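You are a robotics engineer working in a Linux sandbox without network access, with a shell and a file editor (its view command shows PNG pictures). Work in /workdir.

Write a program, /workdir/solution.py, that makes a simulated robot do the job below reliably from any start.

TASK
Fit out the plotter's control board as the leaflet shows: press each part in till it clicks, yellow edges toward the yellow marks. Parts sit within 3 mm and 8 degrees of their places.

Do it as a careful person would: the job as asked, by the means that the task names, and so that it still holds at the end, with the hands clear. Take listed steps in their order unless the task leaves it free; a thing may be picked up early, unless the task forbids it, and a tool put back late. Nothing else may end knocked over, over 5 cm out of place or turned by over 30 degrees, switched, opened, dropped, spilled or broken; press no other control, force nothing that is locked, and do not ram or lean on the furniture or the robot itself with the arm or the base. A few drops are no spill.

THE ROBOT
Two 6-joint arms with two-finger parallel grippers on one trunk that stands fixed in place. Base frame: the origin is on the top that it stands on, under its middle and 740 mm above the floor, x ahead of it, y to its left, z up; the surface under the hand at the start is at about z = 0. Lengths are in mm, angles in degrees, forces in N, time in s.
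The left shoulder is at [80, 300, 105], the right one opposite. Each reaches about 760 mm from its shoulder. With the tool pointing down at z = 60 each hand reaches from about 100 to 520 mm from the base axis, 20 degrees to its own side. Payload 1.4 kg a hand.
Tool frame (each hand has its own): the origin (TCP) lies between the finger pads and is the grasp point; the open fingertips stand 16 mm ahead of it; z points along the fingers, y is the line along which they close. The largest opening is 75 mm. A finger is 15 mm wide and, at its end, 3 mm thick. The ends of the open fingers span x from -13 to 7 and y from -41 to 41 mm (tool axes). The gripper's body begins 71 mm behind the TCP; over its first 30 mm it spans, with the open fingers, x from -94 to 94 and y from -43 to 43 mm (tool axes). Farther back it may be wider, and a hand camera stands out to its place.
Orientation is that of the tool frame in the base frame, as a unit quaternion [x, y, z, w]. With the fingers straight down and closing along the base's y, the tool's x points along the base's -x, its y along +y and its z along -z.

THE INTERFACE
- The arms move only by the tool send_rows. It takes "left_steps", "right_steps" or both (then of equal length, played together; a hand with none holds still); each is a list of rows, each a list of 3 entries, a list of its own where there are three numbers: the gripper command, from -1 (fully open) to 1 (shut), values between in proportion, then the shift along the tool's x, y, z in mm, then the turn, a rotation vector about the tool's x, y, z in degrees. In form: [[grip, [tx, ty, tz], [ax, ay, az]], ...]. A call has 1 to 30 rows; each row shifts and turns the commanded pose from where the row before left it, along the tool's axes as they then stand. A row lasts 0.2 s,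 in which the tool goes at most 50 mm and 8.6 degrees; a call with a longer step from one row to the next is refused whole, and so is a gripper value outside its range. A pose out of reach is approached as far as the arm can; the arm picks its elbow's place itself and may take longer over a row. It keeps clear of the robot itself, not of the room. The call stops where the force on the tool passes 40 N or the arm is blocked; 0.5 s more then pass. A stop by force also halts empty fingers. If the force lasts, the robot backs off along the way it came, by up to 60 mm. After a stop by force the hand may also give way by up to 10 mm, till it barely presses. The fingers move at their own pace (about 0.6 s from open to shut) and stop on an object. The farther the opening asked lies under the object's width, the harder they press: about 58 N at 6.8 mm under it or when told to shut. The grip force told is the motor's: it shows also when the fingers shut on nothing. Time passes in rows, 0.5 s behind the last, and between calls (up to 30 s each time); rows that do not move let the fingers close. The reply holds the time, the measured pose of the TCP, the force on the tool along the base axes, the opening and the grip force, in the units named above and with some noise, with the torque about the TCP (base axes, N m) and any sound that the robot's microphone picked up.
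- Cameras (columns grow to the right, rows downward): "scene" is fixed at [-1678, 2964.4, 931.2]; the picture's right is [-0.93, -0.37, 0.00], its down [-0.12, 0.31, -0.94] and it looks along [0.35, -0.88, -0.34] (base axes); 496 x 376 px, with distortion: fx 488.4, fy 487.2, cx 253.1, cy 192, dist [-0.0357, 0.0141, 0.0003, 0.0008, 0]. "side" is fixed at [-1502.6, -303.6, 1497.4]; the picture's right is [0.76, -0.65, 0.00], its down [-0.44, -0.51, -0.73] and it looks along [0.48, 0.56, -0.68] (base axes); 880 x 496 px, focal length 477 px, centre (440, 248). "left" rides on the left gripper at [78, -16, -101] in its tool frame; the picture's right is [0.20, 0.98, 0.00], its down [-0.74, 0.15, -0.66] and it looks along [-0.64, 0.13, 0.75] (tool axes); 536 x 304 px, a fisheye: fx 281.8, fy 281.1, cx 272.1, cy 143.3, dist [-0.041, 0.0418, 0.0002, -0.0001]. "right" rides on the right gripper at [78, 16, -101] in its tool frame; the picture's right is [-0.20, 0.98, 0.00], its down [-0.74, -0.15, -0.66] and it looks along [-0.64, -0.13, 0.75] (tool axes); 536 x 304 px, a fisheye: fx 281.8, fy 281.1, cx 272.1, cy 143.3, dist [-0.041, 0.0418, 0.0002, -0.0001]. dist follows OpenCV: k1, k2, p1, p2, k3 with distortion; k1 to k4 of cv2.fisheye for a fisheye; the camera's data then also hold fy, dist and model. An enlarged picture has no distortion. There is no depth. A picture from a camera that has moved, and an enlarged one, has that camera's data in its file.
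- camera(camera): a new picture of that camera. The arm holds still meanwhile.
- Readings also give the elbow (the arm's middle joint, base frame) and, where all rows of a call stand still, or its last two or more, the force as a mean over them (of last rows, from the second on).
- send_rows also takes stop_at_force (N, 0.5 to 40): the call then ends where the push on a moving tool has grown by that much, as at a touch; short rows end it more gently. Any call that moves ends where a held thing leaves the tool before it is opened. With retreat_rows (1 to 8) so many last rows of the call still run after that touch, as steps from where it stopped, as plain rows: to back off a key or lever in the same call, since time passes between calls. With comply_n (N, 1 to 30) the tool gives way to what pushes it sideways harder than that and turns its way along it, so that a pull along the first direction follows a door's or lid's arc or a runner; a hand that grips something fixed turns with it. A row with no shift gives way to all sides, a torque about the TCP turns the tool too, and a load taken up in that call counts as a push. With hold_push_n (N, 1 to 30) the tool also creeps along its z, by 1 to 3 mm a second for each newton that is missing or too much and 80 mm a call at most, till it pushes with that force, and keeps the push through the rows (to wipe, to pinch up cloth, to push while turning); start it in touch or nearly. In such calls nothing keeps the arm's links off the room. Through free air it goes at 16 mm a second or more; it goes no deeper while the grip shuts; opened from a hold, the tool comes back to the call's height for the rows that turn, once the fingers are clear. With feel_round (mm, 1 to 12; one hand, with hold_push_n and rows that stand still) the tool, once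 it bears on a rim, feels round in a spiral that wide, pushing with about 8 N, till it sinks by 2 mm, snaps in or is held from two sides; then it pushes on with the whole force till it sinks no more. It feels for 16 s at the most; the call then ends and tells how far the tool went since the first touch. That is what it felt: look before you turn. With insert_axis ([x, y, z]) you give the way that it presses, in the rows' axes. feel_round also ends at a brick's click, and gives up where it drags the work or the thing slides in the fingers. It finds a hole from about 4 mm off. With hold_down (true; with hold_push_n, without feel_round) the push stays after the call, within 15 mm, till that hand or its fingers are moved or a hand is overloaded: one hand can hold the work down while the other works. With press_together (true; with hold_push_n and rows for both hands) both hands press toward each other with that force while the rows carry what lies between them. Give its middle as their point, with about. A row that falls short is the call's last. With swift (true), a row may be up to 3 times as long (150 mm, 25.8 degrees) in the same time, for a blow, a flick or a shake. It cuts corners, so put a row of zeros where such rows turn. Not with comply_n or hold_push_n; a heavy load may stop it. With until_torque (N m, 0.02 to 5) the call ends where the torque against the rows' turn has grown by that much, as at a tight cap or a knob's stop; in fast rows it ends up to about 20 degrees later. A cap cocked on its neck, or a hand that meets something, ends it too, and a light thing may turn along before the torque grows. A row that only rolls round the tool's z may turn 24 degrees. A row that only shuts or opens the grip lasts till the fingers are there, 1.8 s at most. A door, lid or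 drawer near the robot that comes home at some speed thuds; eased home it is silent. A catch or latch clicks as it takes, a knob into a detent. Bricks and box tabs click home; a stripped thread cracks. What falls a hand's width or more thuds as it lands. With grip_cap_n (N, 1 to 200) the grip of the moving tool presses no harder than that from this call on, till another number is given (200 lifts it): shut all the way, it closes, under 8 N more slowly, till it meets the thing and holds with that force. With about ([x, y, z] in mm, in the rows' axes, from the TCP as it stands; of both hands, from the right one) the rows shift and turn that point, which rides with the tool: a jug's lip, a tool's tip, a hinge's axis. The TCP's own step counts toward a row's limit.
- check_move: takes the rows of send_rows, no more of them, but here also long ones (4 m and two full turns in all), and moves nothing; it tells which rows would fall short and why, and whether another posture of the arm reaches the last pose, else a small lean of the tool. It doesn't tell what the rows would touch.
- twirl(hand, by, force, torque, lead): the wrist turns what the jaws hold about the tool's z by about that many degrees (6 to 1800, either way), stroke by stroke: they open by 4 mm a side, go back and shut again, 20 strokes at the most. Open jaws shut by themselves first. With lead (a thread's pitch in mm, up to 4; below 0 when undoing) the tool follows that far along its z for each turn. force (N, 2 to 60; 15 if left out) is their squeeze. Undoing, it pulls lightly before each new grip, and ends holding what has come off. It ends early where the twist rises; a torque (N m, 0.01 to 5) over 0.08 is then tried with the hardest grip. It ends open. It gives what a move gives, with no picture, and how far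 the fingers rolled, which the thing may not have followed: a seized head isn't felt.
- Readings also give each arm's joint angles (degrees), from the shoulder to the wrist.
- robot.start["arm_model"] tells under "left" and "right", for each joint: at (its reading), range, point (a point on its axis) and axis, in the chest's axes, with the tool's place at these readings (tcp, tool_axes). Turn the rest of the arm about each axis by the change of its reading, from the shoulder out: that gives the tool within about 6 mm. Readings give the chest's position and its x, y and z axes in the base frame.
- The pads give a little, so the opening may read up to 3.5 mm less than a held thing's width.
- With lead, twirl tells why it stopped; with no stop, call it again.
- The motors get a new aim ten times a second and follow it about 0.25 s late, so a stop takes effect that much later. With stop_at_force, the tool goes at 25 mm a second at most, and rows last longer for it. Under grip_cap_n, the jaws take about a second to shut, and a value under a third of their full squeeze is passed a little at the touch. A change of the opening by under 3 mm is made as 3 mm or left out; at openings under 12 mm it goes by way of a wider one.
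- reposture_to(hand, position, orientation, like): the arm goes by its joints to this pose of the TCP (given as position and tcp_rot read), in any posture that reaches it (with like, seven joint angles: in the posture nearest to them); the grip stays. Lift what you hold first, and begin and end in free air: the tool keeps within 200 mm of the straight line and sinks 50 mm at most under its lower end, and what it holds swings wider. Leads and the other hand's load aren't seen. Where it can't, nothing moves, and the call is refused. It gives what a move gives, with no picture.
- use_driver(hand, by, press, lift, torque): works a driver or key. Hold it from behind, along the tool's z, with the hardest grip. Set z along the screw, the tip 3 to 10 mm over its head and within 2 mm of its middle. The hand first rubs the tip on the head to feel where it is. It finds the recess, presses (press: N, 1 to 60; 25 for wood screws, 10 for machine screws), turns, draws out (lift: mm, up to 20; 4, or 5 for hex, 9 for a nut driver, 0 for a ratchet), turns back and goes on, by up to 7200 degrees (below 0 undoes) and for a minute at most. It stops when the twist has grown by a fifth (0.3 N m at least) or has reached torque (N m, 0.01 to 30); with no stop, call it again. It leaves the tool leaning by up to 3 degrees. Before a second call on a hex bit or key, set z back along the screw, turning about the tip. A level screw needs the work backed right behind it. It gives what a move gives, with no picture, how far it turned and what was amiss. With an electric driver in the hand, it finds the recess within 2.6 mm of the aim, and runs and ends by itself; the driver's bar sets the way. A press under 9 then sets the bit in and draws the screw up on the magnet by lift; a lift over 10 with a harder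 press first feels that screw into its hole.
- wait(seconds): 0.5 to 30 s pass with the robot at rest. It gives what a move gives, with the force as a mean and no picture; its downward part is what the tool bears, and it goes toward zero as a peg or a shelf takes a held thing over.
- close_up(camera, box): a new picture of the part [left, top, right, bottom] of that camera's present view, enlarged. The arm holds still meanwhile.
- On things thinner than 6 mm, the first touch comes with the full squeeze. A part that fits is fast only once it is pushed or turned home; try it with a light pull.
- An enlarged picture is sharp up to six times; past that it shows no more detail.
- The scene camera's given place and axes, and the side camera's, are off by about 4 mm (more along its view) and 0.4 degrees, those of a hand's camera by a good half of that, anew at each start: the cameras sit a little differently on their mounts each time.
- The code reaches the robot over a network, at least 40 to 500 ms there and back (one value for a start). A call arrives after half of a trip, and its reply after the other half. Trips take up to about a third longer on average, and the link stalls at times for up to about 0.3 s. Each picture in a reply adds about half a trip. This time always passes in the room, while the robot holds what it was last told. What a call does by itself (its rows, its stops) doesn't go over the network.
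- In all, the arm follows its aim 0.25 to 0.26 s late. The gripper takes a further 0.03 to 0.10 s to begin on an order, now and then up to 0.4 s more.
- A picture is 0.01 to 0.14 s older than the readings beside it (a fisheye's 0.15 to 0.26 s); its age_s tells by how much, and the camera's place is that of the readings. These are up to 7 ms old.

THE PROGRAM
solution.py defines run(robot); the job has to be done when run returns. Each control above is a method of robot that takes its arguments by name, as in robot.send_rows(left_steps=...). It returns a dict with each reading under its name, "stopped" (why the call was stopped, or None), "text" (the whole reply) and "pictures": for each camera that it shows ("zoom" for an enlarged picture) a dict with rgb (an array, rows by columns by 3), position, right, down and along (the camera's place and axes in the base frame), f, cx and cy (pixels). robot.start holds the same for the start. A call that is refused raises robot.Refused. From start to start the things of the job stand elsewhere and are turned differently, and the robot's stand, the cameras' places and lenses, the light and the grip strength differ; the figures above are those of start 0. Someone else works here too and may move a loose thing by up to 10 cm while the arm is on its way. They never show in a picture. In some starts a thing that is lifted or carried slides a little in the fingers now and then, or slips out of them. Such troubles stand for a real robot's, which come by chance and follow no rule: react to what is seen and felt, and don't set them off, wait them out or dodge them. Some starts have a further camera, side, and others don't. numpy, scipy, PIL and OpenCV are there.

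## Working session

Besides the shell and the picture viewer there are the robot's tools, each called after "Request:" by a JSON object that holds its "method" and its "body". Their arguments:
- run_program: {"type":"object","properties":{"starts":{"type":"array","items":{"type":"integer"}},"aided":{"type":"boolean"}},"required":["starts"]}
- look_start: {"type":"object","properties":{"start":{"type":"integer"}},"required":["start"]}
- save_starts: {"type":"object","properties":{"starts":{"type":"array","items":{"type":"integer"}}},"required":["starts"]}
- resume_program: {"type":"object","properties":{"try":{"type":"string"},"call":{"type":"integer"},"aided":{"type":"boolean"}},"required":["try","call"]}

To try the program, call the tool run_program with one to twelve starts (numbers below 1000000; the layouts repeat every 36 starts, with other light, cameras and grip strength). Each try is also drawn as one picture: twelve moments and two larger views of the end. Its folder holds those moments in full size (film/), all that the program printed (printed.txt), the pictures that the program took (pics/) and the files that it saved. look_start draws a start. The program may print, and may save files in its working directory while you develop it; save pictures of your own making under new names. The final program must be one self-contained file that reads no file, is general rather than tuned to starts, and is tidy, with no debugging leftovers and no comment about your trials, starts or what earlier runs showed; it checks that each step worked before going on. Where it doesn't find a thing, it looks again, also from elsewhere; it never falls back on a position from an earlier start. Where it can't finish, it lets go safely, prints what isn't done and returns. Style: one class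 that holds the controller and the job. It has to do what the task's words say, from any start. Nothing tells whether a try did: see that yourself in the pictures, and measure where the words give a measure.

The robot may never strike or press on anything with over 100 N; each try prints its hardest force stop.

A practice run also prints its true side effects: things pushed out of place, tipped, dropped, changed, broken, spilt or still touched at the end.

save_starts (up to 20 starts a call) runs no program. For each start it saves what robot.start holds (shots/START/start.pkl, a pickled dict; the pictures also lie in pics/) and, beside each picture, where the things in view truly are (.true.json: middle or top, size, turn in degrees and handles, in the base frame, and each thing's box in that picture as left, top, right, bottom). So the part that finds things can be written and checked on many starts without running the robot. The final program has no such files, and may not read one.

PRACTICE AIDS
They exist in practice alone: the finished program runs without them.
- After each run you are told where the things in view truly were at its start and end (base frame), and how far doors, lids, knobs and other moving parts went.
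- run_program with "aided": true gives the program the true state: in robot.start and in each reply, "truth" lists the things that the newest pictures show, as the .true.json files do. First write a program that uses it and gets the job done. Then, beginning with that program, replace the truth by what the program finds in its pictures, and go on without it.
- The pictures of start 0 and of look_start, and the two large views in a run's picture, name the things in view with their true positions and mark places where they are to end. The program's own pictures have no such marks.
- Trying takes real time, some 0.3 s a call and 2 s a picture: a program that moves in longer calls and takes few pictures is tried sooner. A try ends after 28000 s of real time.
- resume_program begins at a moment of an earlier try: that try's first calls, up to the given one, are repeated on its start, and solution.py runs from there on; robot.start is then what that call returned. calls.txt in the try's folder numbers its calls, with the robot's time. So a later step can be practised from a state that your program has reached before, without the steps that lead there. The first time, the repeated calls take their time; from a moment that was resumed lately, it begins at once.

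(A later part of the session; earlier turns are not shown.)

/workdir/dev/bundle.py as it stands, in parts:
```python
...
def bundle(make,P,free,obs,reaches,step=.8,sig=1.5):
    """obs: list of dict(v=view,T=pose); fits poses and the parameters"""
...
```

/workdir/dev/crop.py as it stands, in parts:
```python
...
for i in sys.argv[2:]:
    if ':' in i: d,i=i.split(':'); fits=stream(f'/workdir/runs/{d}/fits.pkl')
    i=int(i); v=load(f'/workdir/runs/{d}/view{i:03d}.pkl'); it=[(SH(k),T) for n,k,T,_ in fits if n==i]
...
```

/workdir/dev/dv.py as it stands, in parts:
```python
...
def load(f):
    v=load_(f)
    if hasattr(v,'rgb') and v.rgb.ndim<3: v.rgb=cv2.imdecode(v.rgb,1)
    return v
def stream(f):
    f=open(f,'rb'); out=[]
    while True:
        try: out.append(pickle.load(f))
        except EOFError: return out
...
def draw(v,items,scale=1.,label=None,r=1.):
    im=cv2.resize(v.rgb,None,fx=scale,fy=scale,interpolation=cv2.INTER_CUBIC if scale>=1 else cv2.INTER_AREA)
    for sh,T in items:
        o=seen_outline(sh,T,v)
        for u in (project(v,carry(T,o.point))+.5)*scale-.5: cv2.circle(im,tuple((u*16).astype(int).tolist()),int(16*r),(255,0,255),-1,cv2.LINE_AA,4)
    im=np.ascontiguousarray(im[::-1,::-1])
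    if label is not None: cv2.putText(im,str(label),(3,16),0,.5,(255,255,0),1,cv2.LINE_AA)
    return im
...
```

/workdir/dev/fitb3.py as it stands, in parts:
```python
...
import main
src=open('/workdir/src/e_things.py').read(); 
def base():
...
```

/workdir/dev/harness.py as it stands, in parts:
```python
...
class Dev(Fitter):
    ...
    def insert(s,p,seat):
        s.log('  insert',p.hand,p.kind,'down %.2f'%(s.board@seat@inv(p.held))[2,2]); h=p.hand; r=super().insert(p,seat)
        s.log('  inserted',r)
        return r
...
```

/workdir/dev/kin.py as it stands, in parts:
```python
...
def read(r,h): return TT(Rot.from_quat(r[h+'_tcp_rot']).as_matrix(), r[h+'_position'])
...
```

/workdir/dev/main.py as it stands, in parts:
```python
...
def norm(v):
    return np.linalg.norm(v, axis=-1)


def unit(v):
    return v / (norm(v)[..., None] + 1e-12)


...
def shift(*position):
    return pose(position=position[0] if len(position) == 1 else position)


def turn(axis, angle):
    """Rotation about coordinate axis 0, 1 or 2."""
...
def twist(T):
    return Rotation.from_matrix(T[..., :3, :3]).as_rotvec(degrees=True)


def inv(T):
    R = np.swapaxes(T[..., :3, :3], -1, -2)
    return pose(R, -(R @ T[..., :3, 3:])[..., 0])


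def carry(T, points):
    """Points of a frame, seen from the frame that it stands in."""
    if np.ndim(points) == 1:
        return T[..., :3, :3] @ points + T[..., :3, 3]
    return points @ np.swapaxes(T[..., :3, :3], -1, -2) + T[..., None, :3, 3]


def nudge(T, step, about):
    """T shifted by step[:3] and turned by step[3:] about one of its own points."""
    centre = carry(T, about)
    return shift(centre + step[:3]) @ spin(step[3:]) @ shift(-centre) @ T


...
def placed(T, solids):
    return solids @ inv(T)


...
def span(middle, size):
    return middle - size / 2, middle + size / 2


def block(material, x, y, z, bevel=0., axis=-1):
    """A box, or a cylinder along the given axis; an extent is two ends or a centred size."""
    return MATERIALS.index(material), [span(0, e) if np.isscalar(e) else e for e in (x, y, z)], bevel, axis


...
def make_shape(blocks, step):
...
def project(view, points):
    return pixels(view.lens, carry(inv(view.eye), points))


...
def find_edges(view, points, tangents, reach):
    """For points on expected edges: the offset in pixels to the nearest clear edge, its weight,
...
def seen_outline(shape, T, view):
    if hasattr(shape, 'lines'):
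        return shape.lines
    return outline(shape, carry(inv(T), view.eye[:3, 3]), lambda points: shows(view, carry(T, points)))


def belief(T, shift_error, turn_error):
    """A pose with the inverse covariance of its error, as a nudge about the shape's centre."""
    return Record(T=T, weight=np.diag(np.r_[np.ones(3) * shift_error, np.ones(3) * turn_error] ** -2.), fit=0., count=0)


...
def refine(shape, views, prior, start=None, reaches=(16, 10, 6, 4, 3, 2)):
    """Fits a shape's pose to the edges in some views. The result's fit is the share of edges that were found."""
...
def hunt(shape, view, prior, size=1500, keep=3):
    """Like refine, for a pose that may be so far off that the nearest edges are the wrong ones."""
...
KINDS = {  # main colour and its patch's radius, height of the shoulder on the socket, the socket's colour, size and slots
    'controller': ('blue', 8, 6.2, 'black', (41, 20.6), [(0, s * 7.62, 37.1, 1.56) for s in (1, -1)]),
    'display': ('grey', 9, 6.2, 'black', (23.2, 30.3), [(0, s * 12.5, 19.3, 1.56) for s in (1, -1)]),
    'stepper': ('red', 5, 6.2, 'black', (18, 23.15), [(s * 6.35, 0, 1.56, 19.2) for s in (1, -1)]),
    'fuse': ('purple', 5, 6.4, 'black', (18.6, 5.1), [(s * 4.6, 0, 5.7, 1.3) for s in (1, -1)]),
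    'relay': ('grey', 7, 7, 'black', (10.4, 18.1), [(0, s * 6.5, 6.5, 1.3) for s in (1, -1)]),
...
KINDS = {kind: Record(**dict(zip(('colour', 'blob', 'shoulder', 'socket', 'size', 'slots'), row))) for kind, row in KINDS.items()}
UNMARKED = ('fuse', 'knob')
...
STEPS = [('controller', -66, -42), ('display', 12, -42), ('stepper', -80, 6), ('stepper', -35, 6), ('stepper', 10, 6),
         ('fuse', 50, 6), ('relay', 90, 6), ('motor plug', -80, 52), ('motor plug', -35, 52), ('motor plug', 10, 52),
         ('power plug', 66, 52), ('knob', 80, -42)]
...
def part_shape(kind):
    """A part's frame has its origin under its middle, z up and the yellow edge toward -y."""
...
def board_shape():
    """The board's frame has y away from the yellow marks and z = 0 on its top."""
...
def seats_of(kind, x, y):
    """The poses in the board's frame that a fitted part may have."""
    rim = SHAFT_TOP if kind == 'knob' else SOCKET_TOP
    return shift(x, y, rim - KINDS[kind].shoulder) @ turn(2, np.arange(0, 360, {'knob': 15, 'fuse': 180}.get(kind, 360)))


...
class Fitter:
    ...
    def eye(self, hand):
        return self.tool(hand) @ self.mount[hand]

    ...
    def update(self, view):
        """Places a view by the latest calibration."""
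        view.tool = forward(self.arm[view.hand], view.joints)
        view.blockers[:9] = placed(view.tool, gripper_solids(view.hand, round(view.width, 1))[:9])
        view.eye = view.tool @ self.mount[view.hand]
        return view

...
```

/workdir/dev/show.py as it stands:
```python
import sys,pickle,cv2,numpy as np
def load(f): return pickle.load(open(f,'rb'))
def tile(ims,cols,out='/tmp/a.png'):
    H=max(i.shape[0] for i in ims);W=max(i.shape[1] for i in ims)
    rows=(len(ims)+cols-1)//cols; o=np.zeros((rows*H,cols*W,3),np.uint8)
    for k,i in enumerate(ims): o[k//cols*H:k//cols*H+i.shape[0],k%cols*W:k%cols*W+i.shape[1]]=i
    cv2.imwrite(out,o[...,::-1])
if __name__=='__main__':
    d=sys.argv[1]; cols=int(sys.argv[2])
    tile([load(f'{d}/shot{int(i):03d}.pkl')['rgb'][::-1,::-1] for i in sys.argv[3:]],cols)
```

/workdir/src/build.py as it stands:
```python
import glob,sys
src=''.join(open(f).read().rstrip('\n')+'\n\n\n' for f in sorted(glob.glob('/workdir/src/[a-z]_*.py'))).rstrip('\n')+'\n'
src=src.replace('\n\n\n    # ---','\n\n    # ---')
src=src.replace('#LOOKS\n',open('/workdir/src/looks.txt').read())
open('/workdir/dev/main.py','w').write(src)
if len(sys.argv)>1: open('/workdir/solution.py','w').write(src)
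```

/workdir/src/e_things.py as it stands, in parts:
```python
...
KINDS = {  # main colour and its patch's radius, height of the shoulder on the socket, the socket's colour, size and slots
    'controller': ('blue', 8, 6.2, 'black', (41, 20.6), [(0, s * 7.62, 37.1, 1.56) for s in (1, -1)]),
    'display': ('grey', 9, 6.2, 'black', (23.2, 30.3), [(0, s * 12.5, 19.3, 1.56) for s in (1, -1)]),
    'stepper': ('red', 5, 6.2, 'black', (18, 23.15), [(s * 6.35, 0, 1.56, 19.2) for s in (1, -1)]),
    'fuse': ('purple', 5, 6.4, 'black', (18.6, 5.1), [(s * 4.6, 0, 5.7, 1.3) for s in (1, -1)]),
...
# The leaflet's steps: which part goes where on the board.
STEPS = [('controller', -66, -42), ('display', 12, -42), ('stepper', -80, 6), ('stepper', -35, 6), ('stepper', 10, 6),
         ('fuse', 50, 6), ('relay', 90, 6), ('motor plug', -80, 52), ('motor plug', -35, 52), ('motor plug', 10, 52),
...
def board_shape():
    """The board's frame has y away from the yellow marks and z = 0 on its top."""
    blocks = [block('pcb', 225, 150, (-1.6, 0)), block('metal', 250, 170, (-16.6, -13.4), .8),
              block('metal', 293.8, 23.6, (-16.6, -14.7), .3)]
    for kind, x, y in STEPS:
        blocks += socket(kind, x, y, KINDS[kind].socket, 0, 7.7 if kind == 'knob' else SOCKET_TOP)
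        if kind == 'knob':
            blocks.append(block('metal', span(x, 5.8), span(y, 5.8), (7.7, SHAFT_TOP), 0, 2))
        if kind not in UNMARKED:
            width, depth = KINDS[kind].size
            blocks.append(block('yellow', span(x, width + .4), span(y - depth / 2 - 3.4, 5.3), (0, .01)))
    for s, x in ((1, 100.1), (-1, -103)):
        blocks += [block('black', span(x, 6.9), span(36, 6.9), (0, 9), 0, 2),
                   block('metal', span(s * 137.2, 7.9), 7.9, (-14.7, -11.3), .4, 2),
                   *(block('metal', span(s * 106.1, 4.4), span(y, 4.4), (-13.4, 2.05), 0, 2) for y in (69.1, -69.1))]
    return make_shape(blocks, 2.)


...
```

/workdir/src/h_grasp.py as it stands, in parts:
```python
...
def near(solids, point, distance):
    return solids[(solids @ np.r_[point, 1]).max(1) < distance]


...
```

View /tmp/a.png

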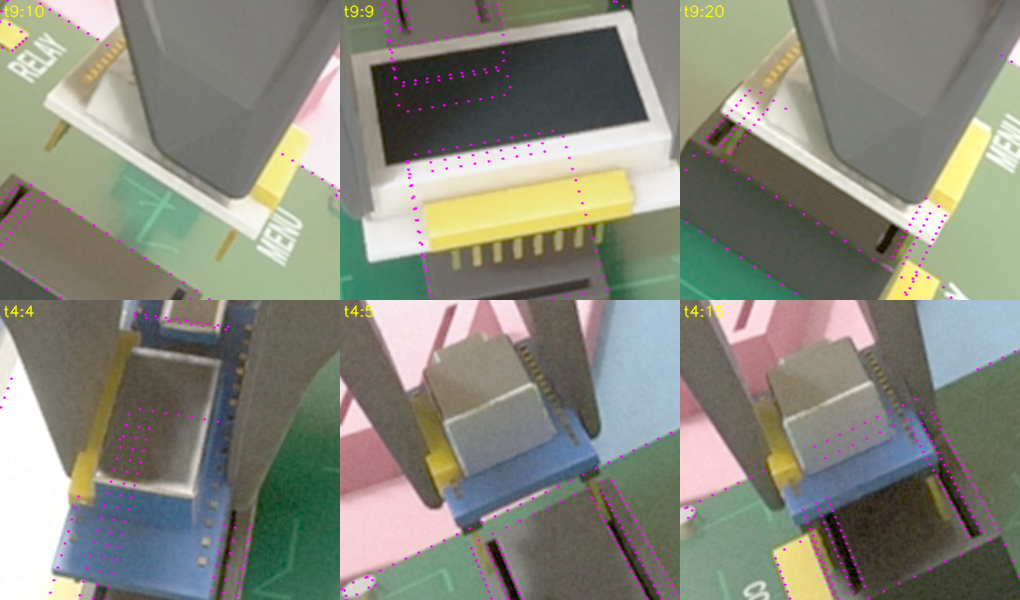

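```bash
cd /workdir && cat dev/bundle.py dev/parts1.py | cut -c1-260
```

```text
from parts1 import *
def bundle(make,P,free,obs,reaches,step=.8,sig=1.5):
    """obs: list of dict(v=view,T=pose); fits poses and the parameters"""
    P=dict(P); P0=dict(P)
    for reach in reaches:
        sh=make_shape(make(P),step); dl=[]
        for k in free:
            b=make({**P,k:P[k]+.01}); e=np.array([x[1] for x in b],float); dl.append(((e[...,0]-sh.low)/.01,(e[...,1]-sh.high)/.01))
        H=np.eye(len(free))/sig**2; g=np.array([P0[k]-P[k] for k in free])/sig**2; keep=[]
        for o in obs:
            v,T=o['v'],o['T']; L=seen_outline(sh,T,v)
            if len(L.index)<20: continue
            pts=carry(T,L.point); off,st,rate_=find_edges(v,pts,L.tangent@T[:3,:3].T,reach)
            J=np.c_[rate_,np.radians(np.cross(pts-carry(T,sh.centre),rate_))]
            b=sh.edges.block[L.index]; fr=np.clip((L.point-sh.low[b])/(sh.high[b]-sh.low[b]+1e-9),0,1); fr=np.where(fr<.04,0,np.where(fr>.96,1,fr))
            K=np.stack([((lo[b]*(1-fr)+hi[b]*fr)*(rate_@T[:3,:3])).sum(1) for lo,hi in dl],1)
            w=st*np.where(L.inner==L.outer,.4,1)/(1+(off/(.5*reach))**2)**2/reach**2
            A=(J.T*w)@J+np.diag([1e-2]*3+[1e-3]*3); B=(J.T*w)@K; a=(J.T*w)@off
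            if 'prior' in o: A=A+o['prior'].weight; a=a+o['prior'].weight@difference(o['prior'].T,T,sh.centre)
            Ai=np.linalg.inv(A)
            H+=(K.T*w)@K-B.T@Ai@B; g+=(K.T*w)@off-B.T@Ai@a; keep.append((o,Ai,B,a)); o['fit']=np.mean(st*np.exp(-.5*(off/1.5)**2))
        d=np.linalg.solve(H,g)
        for k,x in zip(free,d): P[k]+=x
        for o,Ai,B,a in keep: o['T']=nudge(o['T'],Ai@(a-B@d),sh.centre)
    return P,np.sqrt(np.diag(np.linalg.inv(H)))
def level(T):
    k=np.abs(T[2,:3]).argmax(); a=T[:3,k]*np.sign(T[2,k]); c=np.cross(a,Z); return pose(spin(unit(c)*np.degrees(np.arcsin(norm(c))))[:3,:3]@T[:3,:3],T[:3,3])
def load16(x):
    v=load(f"{x['d']}/view{x['n']:03d}.pkl"); return v
if __name__=='__main__':
    L=load('labels.pkl'); PP={k:PARTS[k][1] for k in PARTS}
    for k in sys.argv[1:] or PARTS:
        make,P,fixed=PARTS[k]; sh=part_shape(k); obs=[]
        for x in L:
            if x['k']!=k: continue
            v=load16(x); T=x['r'].T; t=x['t']; o=dict(v=v,T=T,x=x)
            if t['tilt'] in (0,90,180): o['prior']=belief(level(T),50,np.array([.4,.4,50]))
            if x['r'].fit>.55 and x['r'].colour>-.3 and ('prior' not in o or norm(twist(level(T)@inv(T)))<6): obs.append(o)
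        free=[p for p in P if p not in fixed.split()]
        P,sd=bundle(make,P,free,obs,(6,6,4,4,3,3,2,2,2),sig=.6); PP[k]=P
        print(k,len(obs),' '.join(f'{p}={P[p]:.2f}'+('?' if s>.25 else '') for p,s in zip(free,sd))); sh=make_shape(make(P),.8)
        print('  fit',np.array([o.get('fit',0) for o in obs]))
        print('  z err',np.array([carry(o['T'],sh.centre)[2]+6-o['x']['t']['centre'][2] for o in obs]).round(1))
        for o in obs: o['x']['r'].T=o['T']; o['x']['r'].fit=o['fit']
    pickle.dump(PP,open('P.pkl','wb')); pickle.dump(L,open('labels2.pkl','wb'))
    part_shape.cache_clear(); ims=[]
    for k in PARTS: PARTS[k][1].update(PP[k])
    for k in ('controller','display'): ims+=[draw(load16(x),[(part_shape(k),x['r'].T)],.7,r=.6) for x in L if x['k']==k and x['tag']=='near'][:4]
    tile(ims,4)
from dv import *
def O(p): return Record(**p)
def controller(p):
    p=O(p); return [block('blue',p.W,p.D,(p.z1,p.z2),.15),block('metal',(p.cx0,p.cx1),p.cd,(p.z2,p.H),.4),
      block('metal',(p.ux0,p.ux1),p.ud,(p.z2,p.uz),.7),block('yellow',p.yw,(p.y0,p.y1),(p.yz0,p.yz1),.3)]+[b for s in (1,-1) for b in (block('black',p.hl,span(s*7.62,p.hw),(p.z0,p.z1),.2),block('pins',36.3,span(s*7.62,.7),(0,p.z0)))]
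def display(p):
    p=O(p); return [block('white',p.W,p.D,(p.z1,p.z2),.15),block('white',p.bw,p.bd,(p.z2,p.H),.4),block('black',p.sw,p.sd,(p.H,p.H+.02)),
      block('yellow',p.yw,(p.y0,p.y1),(p.yz0,p.yz1),.3)]+[b for s in (1,-1) for b in (block('black',20.3,span(s*12.5,2.5),(p.z0,p.z1),.2),block('pins',18.5,span(s*12.5,.7),(0,p.z0)))]
def stepper(p):
    p=O(p); return [block('red',p.W,p.D,(p.z1,p.z2),.15),block('metal',p.kw,(p.k0,p.k1),(p.kz,p.H)),block('red',p.kw,(p.k0,p.k1),(p.z2,p.kz)),
      block('yellow',p.yw,(p.y0,p.y1),(p.yz0,p.yz1),.3)]+[b for s in (1,-1) for b in (block('black',span(s*6.35,p.hw),p.hl,(p.z0,p.z1),.2),block('pins',span(s*6.35,.7),18.5,(0,p.z0)))]
def fuse(p):
    p=O(p); return [block('purple',p.W,p.D,(p.z0,p.z1),.3),block('purple',p.cw,p.cd,(p.z1,p.H),.3)]+[block('metal',span(s*p.s,p.bw),.7,(0,p.z0)) for s in (1,-1)]
def relay(p):
    p=O(p); return [block('grey',p.W,p.D,(p.z0,p.H),.7),block('yellow',p.yw,(p.y0,p.y1),(p.yz0,p.yz1),.2)]+[block('metal',p.bw,span(s*p.s,.8),(0,p.z0)) for s in (1,-1)]
def plug(col,ways):
  def f(p):
    p=O(p); return [block(col,p.W,p.D,(p.z0,p.H),.6),block(col,p.nw,p.nd,(0,p.z0+1),.3),block('yellow',p.yw,(p.y0,p.y1),(p.yz0,p.yz1),.2)]+[block('black',span(s*p.hs,p.hw),span(p.hy,p.hd),(p.H+.1,p.H+.12)) for s in ways]+[block('metal',span(s*p.hs,p.sr),(-p.D/
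  return f
def knob(p):
    p=O(p); return [block('black',p.W,p.W,(0,p.H),.4,2)]
PARTS=dict(
 controller=(controller,dict(W=44,D=18,z0=6,z1=8.5,z2=10.1,cx0=-16,cx1=4,cd=12,H=18,ux0=14.5,ux1=22,ud=7.5,uz=13.2,yw=26,y0=-9.3,y1=-6.5,yz0=9.5,yz1=12.5,hl=38.1,hw=2.5),'D z1'),
 display=(display,dict(W=38,D=29,z0=6,z1=8.5,z2=10.1,bw=35.3,bd=19.7,H=16.4,sw=30.7,sd=14.8,yw=23.5,y0=-14.7,y1=-10.5,yz0=9.5,yz1=12.5),'W z1 z0'),
 stepper=(stepper,dict(W=15.24,D=20.32,z0=6,z1=8.5,z2=10.1,kw=11,k0=-5.5,k1=6.5,kz=13.5,H=25,yw=9,y0=-10.3,y1=-6.7,yz0=10.1,yz1=15,hl=20.3,hw=2.54),'z1 D'),
 fuse=(fuse,dict(W=18.2,D=4.2,z0=7.2,z1=17.7,cw=19.1,cd=5.2,H=19.7,s=4.6,bw=5.2),'s'),
 relay=(relay,dict(W=15.5,D=22,z0=7.5,H=32,yw=14,y0=-11.3,y1=-6.3,yz0=26.5,yz1=32.2,bw=6,s=6.5),'s H'),
 motor=(plug('green',(-1.5,-.5,.5,1.5)),dict(W=22,D=12.7,z0=8,H=23.8,nw=19.7,nd=6.6,yw=20.3,y0=-6.6,y1=-2.7,yz0=19.7,yz1=24,hs=5,hw=3.3,hd=4,hy=2,sr=3.4,sz=14.6),'W'),
 power=(plug('orange',(-.5,.5)),dict(W=12.5,D=12.7,z0=8,H=23.8,nw=10.1,nd=6.6,yw=11,y0=-6.6,y1=-2.7,yz0=19.7,yz1=24,hs=5.4,hw=3.3,hd=4,hy=2,sr=3.4,sz=14.6),'H'),
 knob=(knob,dict(W=19,H=18),'W'))
NAME={'controller module':'controller','display module':'display','stepper driver module':'stepper','purple fuse':'fuse','relay':'relay','motor plug':'motor','power plug':'power','menu knob':'knob'}
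if os.path.exists('/workdir/dev/P.pkl'):
    for k,P in load('/workdir/dev/P.pkl').items(): PARTS[k][1].update(P)
import main
main.part_shape=part_shape=lru_cache(None)(lambda k:make_shape(PARTS[k][0](PARTS[k][1]),.8))
```

```bash
cd /workdir/dev && cat > fitb4.py <<'E'
from dv import *
import types; sys.modules['parts1']=types.ModuleType('parts1'); vars(sys.modules['parts1']).update({k:v for k,v in globals().items() if not k.startswith('__')})
from bundle import bundle
P={}
for i,(kind,x,y) in enumerate(STEPS): P[f'x{i}']=x; P[f'y{i}']=y
for kind,r in KINDS.items():
    k=kind[:4]; P[k+'w'],P[k+'d']=r.size; P[k+'t']=7.7 if kind=='knob' else 9.3
    if r.slots: a,b,w,d=r.slots[0]; P[k+'s']=a+b; P[k+'sw']=w; P[k+'sd']=d
    if kind not in UNMARKED: P[k+'my']=3.4; P[k+'md']=5.3
P.update(W=225,D=150,pw=250,pd=170,pt=-13.4,sh=18.9,sr=5.8)
def make(P):
    B=[block('pcb',P['W'],P['D'],(-1.6,0)),block('metal',P['pw'],P['pd'],(-16.6,P['pt']),.8),block('metal',293.8,23.6,(-16.6,-14.7),.3)]
    for i,(kind,_,_) in enumerate(STEPS):
        k=kind[:4]; r=KINDS[kind]; x,y,t=P[f'x{i}'],P[f'y{i}'],P[k+'t']
        B.append(block(r.socket,span(x,P[k+'w']),span(y,P[k+'d']),(0,t)))
        for a,b,w,d in r.slots: B.append(block('metal',span(x+np.sign(a)*P[k+'s'],P[k+'sw']),span(y+np.sign(b)*P[k+'s'],P[k+'sd']),span(t,.02)))
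        if kind=='knob': B.append(block('metal',span(x,P['sr']),span(y,P['sr']),(t,P['sh']),0,2))
        if kind not in UNMARKED: B.append(block('yellow',span(x,P[k+'w']+.4),span(y-P[k+'d']/2-P[k+'my'],P[k+'md']),(0,.01)))
    for s,x in ((1,100.1),(-1,-103)):
        B+=[block('black',span(x,6.9),span(36,6.9),(0,9),0,2),block('metal',span(s*137.2,7.9),7.9,(-14.7,-11.3),.4,2),*(block('metal',span(s*106.1,4.4),span(y,4.4),(-13.4,2.05),0,2) for y in (69.1,-69.1))]
    return B
obs=[]
for d in ('035_start4','035_start6','035_start9','035_start16','025_start1','025_start4','035_start3','035_start10'):
    fits=stream(f'/workdir/runs/{d}/fits.pkl'); ids=[n for n,k,T,_ in fits if k=='board']; last=[]
    for n in ids:
        v=load(f'/workdir/runs/{d}/view{n:03d}.pkl')
        if any(norm(v.eye[:3,3]-e)<12 for e in last): continue
        last.append(v.eye[:3,3]); it=[(k,T) for m,k,T,_ in fits if m==n]
        v.blockers=np.concatenate([v.blockers]+[placed(T,part_shape(k).solids)-(0,0,0,1) for k,T in it if k!='board'])
        T=[T for k,T in it if k=='board'][0]
        if refine(board_shape(),[v],belief(T,3,1),reaches=(3,2)).fit>.7: obs.append(dict(v=v,T=T))
print(len(obs))
free=[k for k in P if k not in('x3','y3','x0','y0') and not k.endswith(('motos','powes'))]
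Q,sd=bundle(make,P,free,obs,(10,10,8,6,4,3,2,2),step=1.5,sig=1.5)
print(' '.join(f'{p}={Q[p]:.2f}'+('?' if s>.1 else '')+('!' if abs(Q[p]-P[p])>.25 else '') for p,s in zip(free,sd)))
print(np.mean([o['fit'] for o in obs]))
E
time python3 fitb4.py
```

```text
56
x1=11.98 y1=-41.51! x2=-80.03 y2=5.97 x4=9.99 y4=5.99 x5=50.06 y5=5.99 x6=90.03 y6=5.97 x7=-80.01 y7=51.98 x8=-35.02 y8=51.99 x9=9.99 y9=52.00 x10=66.02 y10=51.96 x11=80.13 y11=-42.03 contw=40.95 contd=20.60 contt=9.20 conts=7.62 contsw=36.99? contsd=1.42 contmy=3.50 contmd=5.29 dispw=23.26 dispd=28.66! dispt=9.21 disps=12.32 dispsw=22.64?! dispsd=1.75 dispmy=3.81! dispmd=5.19? stepw=18.07 stepd=23.15 stept=9.24 steps=6.36 stepsw=1.47 stepsd=19.23 stepmy=3.48 stepmd=5.40 fusew=18.62 fused=5.14 fuset=9.26 fuses=4.60? fusesw=5.70? fusesd=1.24 relaw=10.32 relad=18.14 relat=9.29 relas=6.50 relasw=6.50? relasd=1.26 relamy=3.44 relamd=5.46 motow=24.33 motod=11.16 motot=9.33 motosw=20.41 motosd=7.20 motomy=3.45 motomd=5.34 powew=14.85 powed=11.22 powet=9.43 powesw=10.75? powesd=7.18 powemy=3.42 powemd=5.29 knobw=13.84 knobd=13.76 knobt=7.63 W=224.93 D=149.79 pw=250.02 pd=169.77 pt=-13.38 sh=19.08? sr=5.81?
0.7864267350722818
real	0m23.511s
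user	0m22.891s
sys	0m0.328s
```

```bash
cd /workdir/dev && sed -i "s/^P.update(W=225/P.update(y1=-40.,W=225/" fitb4.py && python3 fitb4.py | tr ' ' '\n' | grep -E "^(x1=|y1=|disp|0\.)" | tr '\n' ' '
```

```text
x1=11.99 y1=-40.02 dispw=23.25 dispd=29.75! dispt=9.21 disps=12.22! dispsw=19.25? dispsd=1.43 dispmy=3.51 dispmd=5.36 0.8000082128159172 
```

```bash
cd /workdir && python3 - <<'E'
def sub(f,a,b):
    s=open(f).read(); assert a in s,a; open(f,'w').write(s.replace(a,b))
f='src/e_things.py'
sub(f,"('display', 12, -42)","('display', 12, -40)")
sub(f,"(23.2, 30.3), [(0, s * 12.5, 19.3, 1.56)","(23.2, 29.8), [(0, s * 12.2, 19.2, 1.45)")
sub(f,"37.1, 1.56","37, 1.45"); sub(f,"1.56, 19.2","1.45, 19.2"); sub(f,"depth / 2 - 3.4, 5.3","depth / 2 - 3.5, 5.3")
E
python3 src/build.py; cd dev; cat > pairs.py <<'E'
from dv import *
def pairs(dirs,apart=2.5,most=12):
    out=[]
    for d in dirs:
        fits=stream(f'/workdir/runs/{d}/fits.pkl'); bo=[(n,T) for n,k,T,_ in fits if k=='board']; last=[]
        for (n,B0),(m,B1) in zip(bo[::2],bo[1::2]):
            it=[(k,T) for j,k,T,_ in fits if j==n and k!='board']
            if not it or m!=n+1: continue
            k,T=it[0]; v0,v1=(load(f'/workdir/runs/{d}/view{j:03d}.pkl') for j in (n,m))
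            key=np.r_[v0.eye[:3,3],v1.eye[:3,3]]
            if any(norm(key-e)<apart for e in last): continue
            last.append(key); Bs=[]
            for v,B in ((v0,B0),(v1,B1)):
                w=Record(**vars(v)); w.blockers=np.r_[v.blockers,placed(B@inv(B0)@T,part_shape(k).solids)]; Bs.append(refine(board_shape(),[w],belief(B,3,.5),reaches=(6,4,3,2)).T)
            v1.eye=Bs[0]@inv(Bs[1])@v1.eye
            for v in (v0,v1): v.blockers=np.r_[v.blockers,near(placed(Bs[0],board_shape().solids),T[:3,3],30)]; v.cache={}
            out.append(dict(d=d,n=n,k=k,T=T,vs=[v0,v1],B=Bs[0]))
    return out
if __name__=='__main__':
    o=pairs(sys.argv[1:],6); pickle.dump(o,open('/tmp/pairs.pkl','wb')); print(Counter(x['k'] for x in o))
E
python3 pairs.py 035_start4 035_start6 035_start9 035_start16
cat > fitp2.py <<'E'
from dv import *
def O(p): return Record(**p)
def pins(n,half,z0,along):
    out=[]
    for s in (1,-1):
        for c in (np.arange(n)-(n-1)/2)*2.54:
            a,b=span(c,.64),span(s*half,.64); out.append(block('metal',*((a,b) if along==0 else (b,a)),(0,z0)))
    return out
def controller(p):
    p=O(p); return [block('blue',span(p.x,p.W),span(p.y,p.D),(p.z1,p.z2),.15),block('metal',(p.cx0,p.cx1),span(p.y,p.cd),(p.z2,p.H),.4),
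      block('metal',(p.ux0,p.ux1),span(p.y,p.ud),(p.z2,p.uz),.7),block('yellow',span(p.x,p.yw),(p.y0,p.y1),(p.yz0,p.yz1),.3)]+[block('black',p.hl,span(s*7.62,p.hw),(p.z0,p.z1),.2) for s in (1,-1)]+pins(15,7.62,p.z0,0)
def display(p):
    p=O(p); return [block('white',p.W,span(p.y,p.D),(p.z1,p.z2),.15),block('white',p.bw,span(p.by,p.bd),(p.z2,p.H),.4),block('black',p.sw,span(p.by,p.sd),(p.H,p.H+.02)),
      block('yellow',p.yw,(p.y0,p.y1),(p.yz0,p.yz1),.3)]+[block('black',20.3,span(s*12.2,2.5),(p.z0,p.z1),.2) for s in (1,-1)]+pins(8,12.2,p.z0,0)
def stepper(p):
    p=O(p); return [block('red',p.W,p.D,(p.z1,p.z2),.15),block('metal',p.kw,(p.k0,p.k1),(p.kz,p.H)),block('red',p.kw,(p.k0,p.k1),(p.z2,p.kz)),
      block('yellow',p.yw,(p.y0,p.y1),(p.yz0,p.yz1),.3)]+[block('black',span(s*6.35,p.hw),p.hl,(p.z0,p.z1),.2) for s in (1,-1)]+pins(8,6.35,p.z0,1)
def relay(p):
    p=O(p); return [block('grey',p.W,p.D,(p.z0,p.H),.7),block('yellow',p.yw,(p.y0,p.y1),(p.yz0,p.yz1),.2)]+[block('metal',p.bw,span(s*6.5,.8),(0,p.z0)) for s in (1,-1)]
def plug(col,ways):
  def f(p):
    p=O(p); return [block(col,p.W,span(p.y,p.D),(p.z0,p.H),.6),block(col,p.nw,p.nd,(0,p.z0+.6),.3),block('yellow',p.yw,(p.y0,p.y1),(p.yz0,p.yz1),.2)]+[block('black',span(s*5,p.hw),span(p.hy,p.hd),(p.H,p.H+.02)) for s in ways]+[block('metal',span(s*5,3.4),(p.y-p.D/2-.3,p.y-p.D/2),span(p.sz,3.4),0,1) for s in ways]
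  return f
pl=dict(y=0,D=12.7,z0=7.9,H=23.7,nd=6.5,y0=-6.75,y1=-2.7,yz0=19.6,yz1=23.8,hw=3.2,hd=4,hy=1.95,sz=14.55)
PARTS={'controller':(controller,dict(x=0,y=0,W=43.2,D=18,z0=6.2,z1=8.5,z2=10.1,cx0=-5.95,cx1=13.85,cd=11.5,H=17.7,ux0=-21.75,ux1=-14.5,ud=7.35,uz=13.2,yw=26,y0=-9.55,y1=-6.2,yz0=9.7,yz1=12,hl=38.1,hw=2.5)),
 'display':(display,dict(y=0,by=0,W=38,D=29,z0=6.2,z1=8.5,z2=9.8,bw=35.65,bd=19.85,H=16.5,sw=30.95,sd=15.05,yw=24,y0=-14.85,y1=-10.05,yz0=9.7,yz1=11.9)),
 'stepper':(stepper,dict(W=15.25,D=20.3,z0=6.2,z1=8.5,z2=10.25,kw=10.6,k0=-4.5,k1=7.7,kz=13.8,H=25.3,yw=9,y0=-10.15,y1=-5.7,yz0=10.2,yz1=15.05,hl=20.3,hw=2.54)),
 'relay':(relay,dict(W=15.65,D=22.15,z0=7,H=32,yw=15,y0=-11.25,y1=-6.2,yz0=25.8,yz1=32.2,bw=6)),
 'motor plug':(plug('green',(-1.5,-.5,.5,1.5)),dict(pl,W=22,nw=19.65,yw=20.35)),'power plug':(plug('orange',(-.5,.5)),dict(pl,W=12.4,nw=10.05,yw=10.75))}
def bundle(make,P,free,obs,reaches,step=.8,sig=.7):
    P=dict(P); P0=dict(P)
    for reach in reaches:
        sh=make_shape(make(P),step); dl=[]
        for k in free:
            e=np.array([x[1] for x in make({**P,k:P[k]+.01})],float); dl.append(((e[...,0]-sh.low)/.01,(e[...,1]-sh.high)/.01))
        H=np.eye(len(free))/sig**2; g=np.array([P0[k]-P[k] for k in free])/sig**2; keep=[]
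        for o in obs:
            T=o['T']; rows=[]
            for v in o['vs']:
                L=seen_outline(sh,T,v); pts=carry(T,L.point)
                if len(pts)<5: continue
                off,st,r=find_edges(v,pts,L.tangent@T[:3,:3].T,reach); b=sh.edges.block[L.index]
                fr=np.clip((L.point-sh.low[b])/(sh.high[b]-sh.low[b]+1e-9),0,1); fr=np.where(fr<.04,0,np.where(fr>.96,1,fr))
                rows.append(np.c_[off,st,np.where(L.inner==L.outer,.4,1),r,np.radians(np.cross(pts-carry(T,sh.centre),r)),np.stack([((lo[b]*(1-fr)+hi[b]*fr)*(r@T[:3,:3])).sum(1) for lo,hi in dl],1)])
            rows=np.concatenate(rows); off,st,tr=rows[:,:3].T; J,K=rows[:,3:9],rows[:,9:]
            w=st*tr/(1+(off/(.5*reach))**2)**2/reach**2; A=(J.T*w)@J+np.eye(6)*1e-2; B=(J.T*w)@K; a=(J.T*w)@off; Ai=np.linalg.inv(A)
            H+=(K.T*w)@K-B.T@Ai@B; g+=(K.T*w)@off-B.T@Ai@a; keep.append((o,Ai,B,a)); o['fit']=np.average(st*np.exp(-.5*(off/1.5)**2),weights=tr)
        d=np.linalg.solve(H,g)
        for k,x in zip(free,d): P[k]+=x
        for o,Ai,B,a in keep: o['T']=nudge(o['T'],Ai@(a-B@d),sh.centre)
    return P,np.sqrt(np.diag(np.linalg.inv(H)))
if __name__=='__main__':
  allobs=load('/tmp/pairs.pkl'); ims=[]
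  for k in sys.argv[1:]:
    make,P=PARTS[k]; obs=[o for o in allobs if o['k']==k]; sh=make_shape(make(P),.8)
    for o in obs:
        o['T0']=o['T']; rng=np.random.default_rng(0)
        r=max((refine(sh,o['vs'],belief(o['T'],4,4),nudge(o['T'],np.r_[rng.normal(size=3)*1.8*(i>0),0,0,0],sh.centre),(5,3,2,2)) for i in range(12)),key=lambda r:r.fit); o['T']=r.T
    Q,sd=bundle(make,P,list(P),obs,(4,4,3,3,2,2,2))
    print(k,len(obs),' '.join(f'{p}={Q[p]:.2f}'+('?' if s>.2 else '')+('!' if abs(Q[p]-P[p])>.25 else '') for p,s in zip(P,sd)))
    print(' '.join(f"{o['d'][-2:]}:{o['n']} {o['fit']:.2f}{(inv(o['T0'])@o['T'])[:3,3].round(1)}" for o in obs[::2]))
    sh=make_shape(make(Q),.8)
    for o in obs[1::max(len(obs)//2,1)][:2]:
        for v in o['vs']:
            w=Record(**vars(v)); w.rgb=(255*(v.rgb/255)**.6).astype('u1'); im=draw(w,[(sh,o['T'])],2.5,None,.7); c=(1340-(project(v,carry(o['T'],7*Z))*2.5).astype(int)).clip(250,1090)
            ims.append(np.ascontiguousarray(im[c[1]-200:c[1]+200,c[0]-250:c[0]+250]))
  tile(ims,2)
E
time python3 fitp2.py controller
```

```text
Counter({'controller': 15, 'display': 12, 'power plug': 10, 'stepper': 7, 'relay': 7, 'motor plug': 6, 'knob': 3})
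controller 15 x=0.12 y=0.00 W=43.27? D=18.63! z0=6.11? z1=8.66? z2=10.27? cx0=-6.07 cx1=13.76 cd=11.63 H=17.95? ux0=-21.67 ux1=-14.93! ud=7.32 uz=13.43? yw=26.05? y0=-9.55 y1=-6.18 yz0=8.78?! yz1=12.20? hl=37.93? hw=2.75
t4:4 0.67[-0.1 -0.3 -0.3] t4:14 0.71[ 0.  -0.2 -0.7] t4:59 0.73[ 0.  -0.2 -0.6] t4:106 0.73[-0.   0.1 -0.4] t4:140 0.68[ 0.  -0.3 -0.8] t4:161 0.73[ 0.  -0.4 -0.6] t4:256 0.67[-0.1  0.5 -0.3] 16:211 0.73[0.3 0.3 0.1]
real	0m22.096s
user	0m21.957s
sys	0m0.113s
```

View /tmp/a.png

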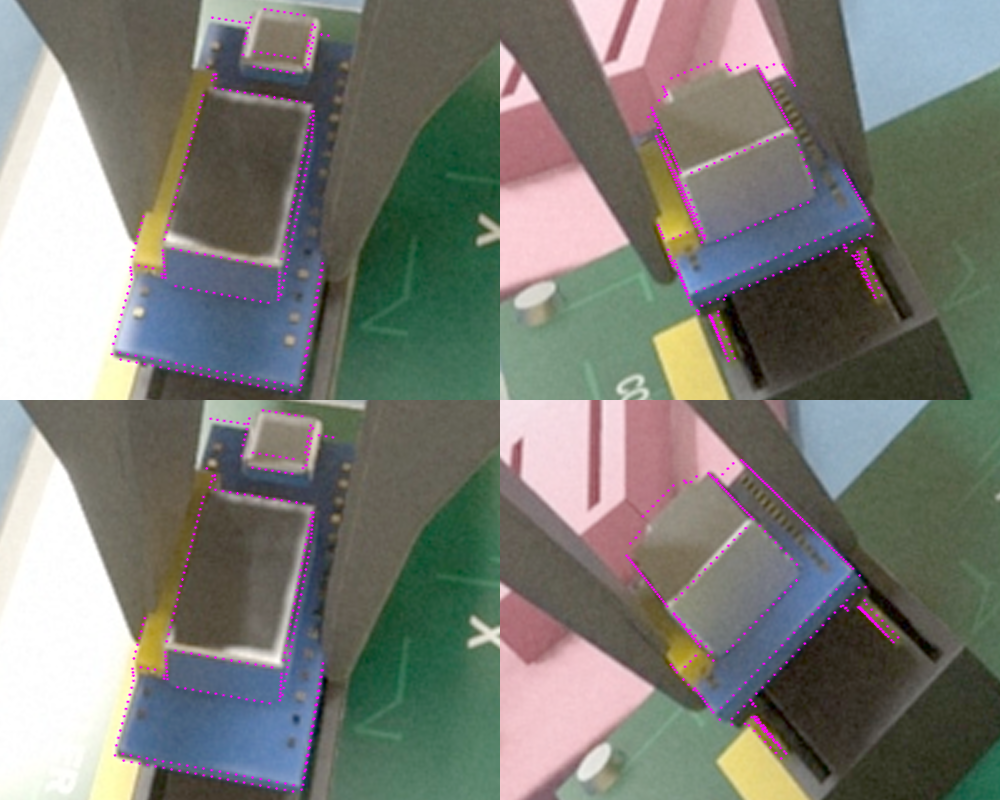

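```bash
cd /workdir && for s in 4 6 9 16; do grep -h "watch d" runs/035_start$s/log.txt | cut -d']' -f2 | tr -s ' ' | tr '\n' ';'; echo; done; cd dev; python3 fitp2.py display stepper relay 'motor plug' 'power plug' | grep -v "^t\|^16"
```

```text
 watch d 340 el 0.41 own el 0.82 cos 0.85; watch d 341 el 0.39 own el 0.84 cos 0.82; watch d 339 el 0.41 own el 0.84 cos 0.83; watch d 338 el 0.44 own el 0.84 cos 0.85; watch d 339 el 0.43 own el 0.84 cos 0.84;
 watch d 271 el 0.45 own el 1.00 cos 0.37; watch d 272 el 0.44 own el 0.66 cos 0.48; watch d 270 el 0.38 own el 0.66 cos 0.36; watch d 338 el 0.63 own el 0.69 cos -0.10; watch d 340 el 0.65 own el 0.66 cos -0.09; watch d 340 el 0.71 own el 0.66 cos -0.04;
 watch d 269 el 0.39 own el 0.81 cos 0.44; watch d 270 el 0.39 own el 0.82 cos 0.43; watch d 270 el 0.41 own el 0.82 cos 0.49; watch d 271 el 0.40 own el 0.85 cos 0.48; watch d 270 el 0.38 own el 0.86 cos 0.45; watch d 341 el 0.41 own el 0.87 cos 0.47;
 watch d 339 el 0.40 own el 0.82 cos 0.28; watch d 272 el 0.37 own el 0.68 cos 0.09; watch d 338 el 0.59 own el 0.66 cos -0.21; watch d 339 el 0.66 own el 0.66 cos -0.13; watch d 338 el 0.59 own el 0.66 cos -0.19; watch d 338 el 0.67 own el 0.41 cos -0.06;
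display 12 y=-0.05 by=0.16 W=38.30! D=28.96 z0=6.20? z1=8.72? z2=10.05?! bw=36.26?! bd=19.98 H=16.84?! sw=30.96 sd=14.94 yw=24.04 y0=-14.77 y1=-9.95 yz0=8.70?! yz1=12.08?
stepper 7 W=15.39 D=20.50 z0=6.06? z1=8.59? z2=10.49? kw=10.92! k0=-4.53? k1=8.12! kz=13.39?! H=25.38? yw=8.93? y0=-10.24 y1=-5.74 yz0=10.39? yz1=15.00? hl=20.45? hw=2.42?
relay 7 W=15.41 D=22.21 z0=7.07 H=31.80 yw=15.04 y0=-11.41 y1=-5.92! yz0=26.01 yz1=31.94! bw=5.98
motor plug 6 y=-0.09 D=13.03! z0=7.99 H=24.09! nd=6.79! y0=-6.59? y1=-2.70? yz0=19.60? yz1=23.83? hw=3.39 hd=4.01 hy=1.83 sz=14.31? W=21.92 nw=19.73? yw=20.37?
power plug 10 y=0.08 D=13.12! z0=7.78? H=24.07?! nd=6.90! y0=-7.02! y1=-2.70? yz0=19.50? yz1=23.80? hw=3.13 hd=3.93 hy=2.21! sz=14.84?! W=12.23 nw=10.15? yw=10.79?
```

```bash
cd /workdir/dev && cat > /tmp/t.py <<'E'
import sys; sys.path.insert(0,'/workdir/dev')
from fitp2 import *
obs=[o for o in load('/tmp/pairs.pkl') if o['k']=='controller']; sh=part_shape('controller'); seat=seats_of(*STEPS[0])[0]
for o in obs:
    G=o['B']@seat; row=[]
    s=unit(carry(o['T'],sh.centre)-o['vs'][0].eye[:3,3])
    own=hunt(sh,o['vs'][0],belief(o['T'],4,3)); oth=hunt(sh,o['vs'][1],belief(o['T'],4,3))
    for d in (-2,0,2,4,6):
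        r=refine(sh,o['vs'],belief(o['T'],6,4),shift(d*s)@o['T'],(3,2,2,2)); row.append('%.2f z%.1f'%(r.fit,(inv(G)@r.T)[2,3]))
    print(o['d'][-2:],o['n'],(inv(G)@o['T'])[:3,3].round(1),row,'own %.2f'%own.fit,(inv(G)@own.T)[:3,3].round(1),'oth %.2f'%oth.fit,(inv(G)@oth.T)[:3,3].round(1))
E
python3 /tmp/t.py
```

```text
t4 4 [-3.  -0.7 18.4] ['0.59 z19.3', '0.65 z18.5', '0.64 z17.9', '0.54 z15.4', '0.54 z15.4'] own 0.70 [-1.6 -0.2 20.1] oth 0.71 [-0.9 -0.6 18.6]
t4 6 [-2.1 -1.1  8.6] ['0.59 z9.5', '0.63 z9.0', '0.64 z7.8', '0.54 z6.0', '0.54 z6.0'] own 0.69 [-0.9 -0.9 10.1] oth 0.68 [ 0.1 -1.2  8.7]
t4 14 [-2.5 -2.   9. ] ['0.61 z9.8', '0.65 z9.0', '0.65 z9.0', '0.58 z6.6', '0.52 z5.0'] own 0.70 [-1.3 -1.7 10.1] oth 0.65 [-0.  -2.1  8.8]
t4 57 [-3.1 -0.9 19.8] ['0.59 z20.8', '0.65 z19.8', '0.57 z18.1', '0.58 z17.4', '0.55 z15.9'] own 0.71 [-1.7 -0.3 21.4] oth 0.70 [-1.  -0.7 19.8]
t4 59 [-1.2  0.3  9.2] ['0.61 z10.1', '0.64 z9.4', '0.64 z9.4', '0.57 z6.7', '0.50 z4.6'] own 0.70 [-0.   0.6 10.4] oth 0.67 [2.8 0.1 9.6]
t4 91 [-1.1 -1.4  9.2] ['0.61 z10.0', '0.63 z9.1', '0.53 z7.7', '0.55 z6.8', '0.56 z5.4'] own 0.70 [ 0.3 -1.1 10.4] oth 0.66 [ 0.4 -1.7  8.4]
t4 106 [-2.1 -1.6 19.4] ['0.62 z20.6', '0.66 z19.7', '0.61 z18.2', '0.60 z17.2', '0.54 z15.7'] own 0.70 [-0.9 -1.2 20.8] oth 0.75 [ 1.7 -1.4 19.9]
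t4 108 [-0.8  0.2  8.3] ['0.60 z9.4', '0.64 z8.5', '0.65 z8.2', '0.57 z6.2', '0.50 z3.7'] own 0.71 [0.5 0.6 9.7] oth 0.65 [ 0.2 -0.5  7.7]
t4 140 [-3.3 -1.3  8.9] ['0.58 z9.8', '0.62 z8.9', '0.58 z8.7', '0.54 z6.6', '0.56 z5.1'] own 0.70 [-2.  -0.8 10.1] oth 0.59 [-2.5 -1.9  9.3]
t4 159 [-2.2 -1.2 18.5] ['0.61 z19.5', '0.67 z18.5', '0.61 z17.6', '0.62 z17.0', '0.55 z14.8'] own 0.70 [-1.1 -1.  19.7] oth 0.73 [-0.5 -1.6 18.2]
t4 161 [-0.5  0.3  8.7] ['0.63 z9.7', '0.66 z8.7', '0.64 z8.6', '0.55 z6.4', '0.55 z5.0'] own 0.72 [0.6 0.7 9.8] oth 0.64 [ 0.8 -0.1  8.1]
t4 189 [-0.1 -0.2  6. ] ['0.64 z7.9', '0.62 z6.0', '0.59 z4.1', '0.58 z3.8', '0.57 z3.3'] own 0.72 [1.  0.6 8.2] oth 0.61 [ 1.3 -0.6  6.6]
t4 256 [-0.8 -1.9  8.8] ['0.59 z10.2', '0.61 z8.8', '0.62 z8.8', '0.56 z6.5', '0.56 z5.5'] own 0.69 [-0.3 -1.  10.9] oth 0.67 [ 0.7 -1.9  9.4]
16 209 [-1.7  3.7 16.6] ['0.64 z17.6', '0.67 z16.6', '0.51 z15.9', '0.46 z15.0', '0.44 z14.0'] own 0.76 [-1.   0.9 18.2] oth 0.70 [-1.1  3.9 17.4]
16 211 [0.  0.  8.4] ['0.64 z9.4', '0.69 z8.6', '0.56 z8.0', '0.47 z6.8', '0.42 z5.8'] own 0.75 [ 0.7 -2.1  9.7] oth 0.67 [0.8 0.3 9.6]
```

```bash
cd /workdir/dev && cat > /tmp/t.py <<'E'
import sys; sys.path.insert(0,'/workdir/dev')
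from fitp2 import *
obs=[o for o in load('/tmp/pairs.pkl') if o['k']=='controller']; sh=part_shape('controller'); seat=seats_of(*STEPS[0])[0]
for o in obs[::2]:
    G=o['B']@seat; row=[]
    for d in (-8,-4,0,4,8):
        r=refine(sh,o['vs'],belief(o['T'],6,20),o['T']@shift(20,0,10)@turn(1,d)@shift(-20,0,-10),(6,4,3,2,2,2)); e=inv(G)@r.T; row.append('%.2f z%.1f p%.1f'%(r.fit,e[2,3],twist(e)[1]))
    print(o['d'][-2:],o['n'],(inv(G)@o['T'])[:3,3].round(1),row)
E
python3 /tmp/t.py; grep -m4 "track\|inspect\|take\|clasp" ../runs/035_start4/log.txt | cut -c1-170
```

```text
t4 4 [-3.  -0.7 18.4] ['0.64 z17.7 p-0.4', '0.64 z17.9 p0.4', '0.66 z18.5 p2.4', '0.64 z18.7 p3.4', '0.61 z18.8 p4.0']
t4 14 [-2.5 -2.   9. ] ['0.63 z7.7 p-3.6', '0.64 z8.0 p-2.6', '0.65 z9.1 p0.5', '0.65 z9.0 p0.5', '0.57 z11.0 p5.7']
t4 59 [-1.2  0.3  9.2] ['0.66 z7.9 p-2.0', '0.64 z8.4 p-1.8', '0.64 z9.4 p1.8', '0.64 z9.4 p1.9', '0.58 z11.3 p7.0']
t4 106 [-2.1 -1.6 19.4] ['0.66 z18.5 p-1.3', '0.67 z18.6 p-1.0', '0.66 z19.7 p2.4', '0.66 z19.8 p2.5', '0.56 z22.9 p10.7']
t4 140 [-3.3 -1.3  8.9] ['0.62 z7.6 p-3.5', '0.64 z7.9 p-2.7', '0.62 z8.9 p0.2', '0.61 z9.9 p2.8', '0.53 z11.6 p7.1']
t4 161 [-0.5  0.3  8.7] ['0.65 z7.4 p-2.9', '0.64 z7.7 p-2.0', '0.64 z8.7 p0.6', '0.64 z8.7 p0.6', '0.64 z8.7 p0.6']
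t4 256 [-0.8 -1.9  8.8] ['0.54 z5.4 p-8.3', '0.63 z8.2 p-0.6', '0.63 z8.2 p-0.6', '0.60 z9.9 p3.8', '0.60 z9.8 p3.7']
16 211 [0.  0.  8.4] ['0.38 z5.9 p-8.4', '0.50 z7.6 p-3.9', '0.69 z8.6 p-0.2', '0.56 z9.0 p2.5', '0.39 z11.0 p10.2']
[6 c4 v-1]   take left controller [ 83 613  14] up[ 0. -0.  1.] low 4.8 y3.0 | d[-8 -3  5] tilt 0 yaw -74.0 w 18.5 cost 10 down -1.00
[12 c7 v0]     track fit 0.70 col 0.75 yel 70 sh 1.00 n383 [ 1.   2.1 -0.1  1.   1.   0.9]
[14 c9 v1]     track fit 0.68 col 0.69 yel 56 sh 1.00 n447 [ 1.4  0.1 -0.8  0.  -1.1  0.1]
[20 c15 v1]     clasp w 17.4/18.5 err [-0.  -0.6 -0.6 -0.1 -0.1  0.2]
```

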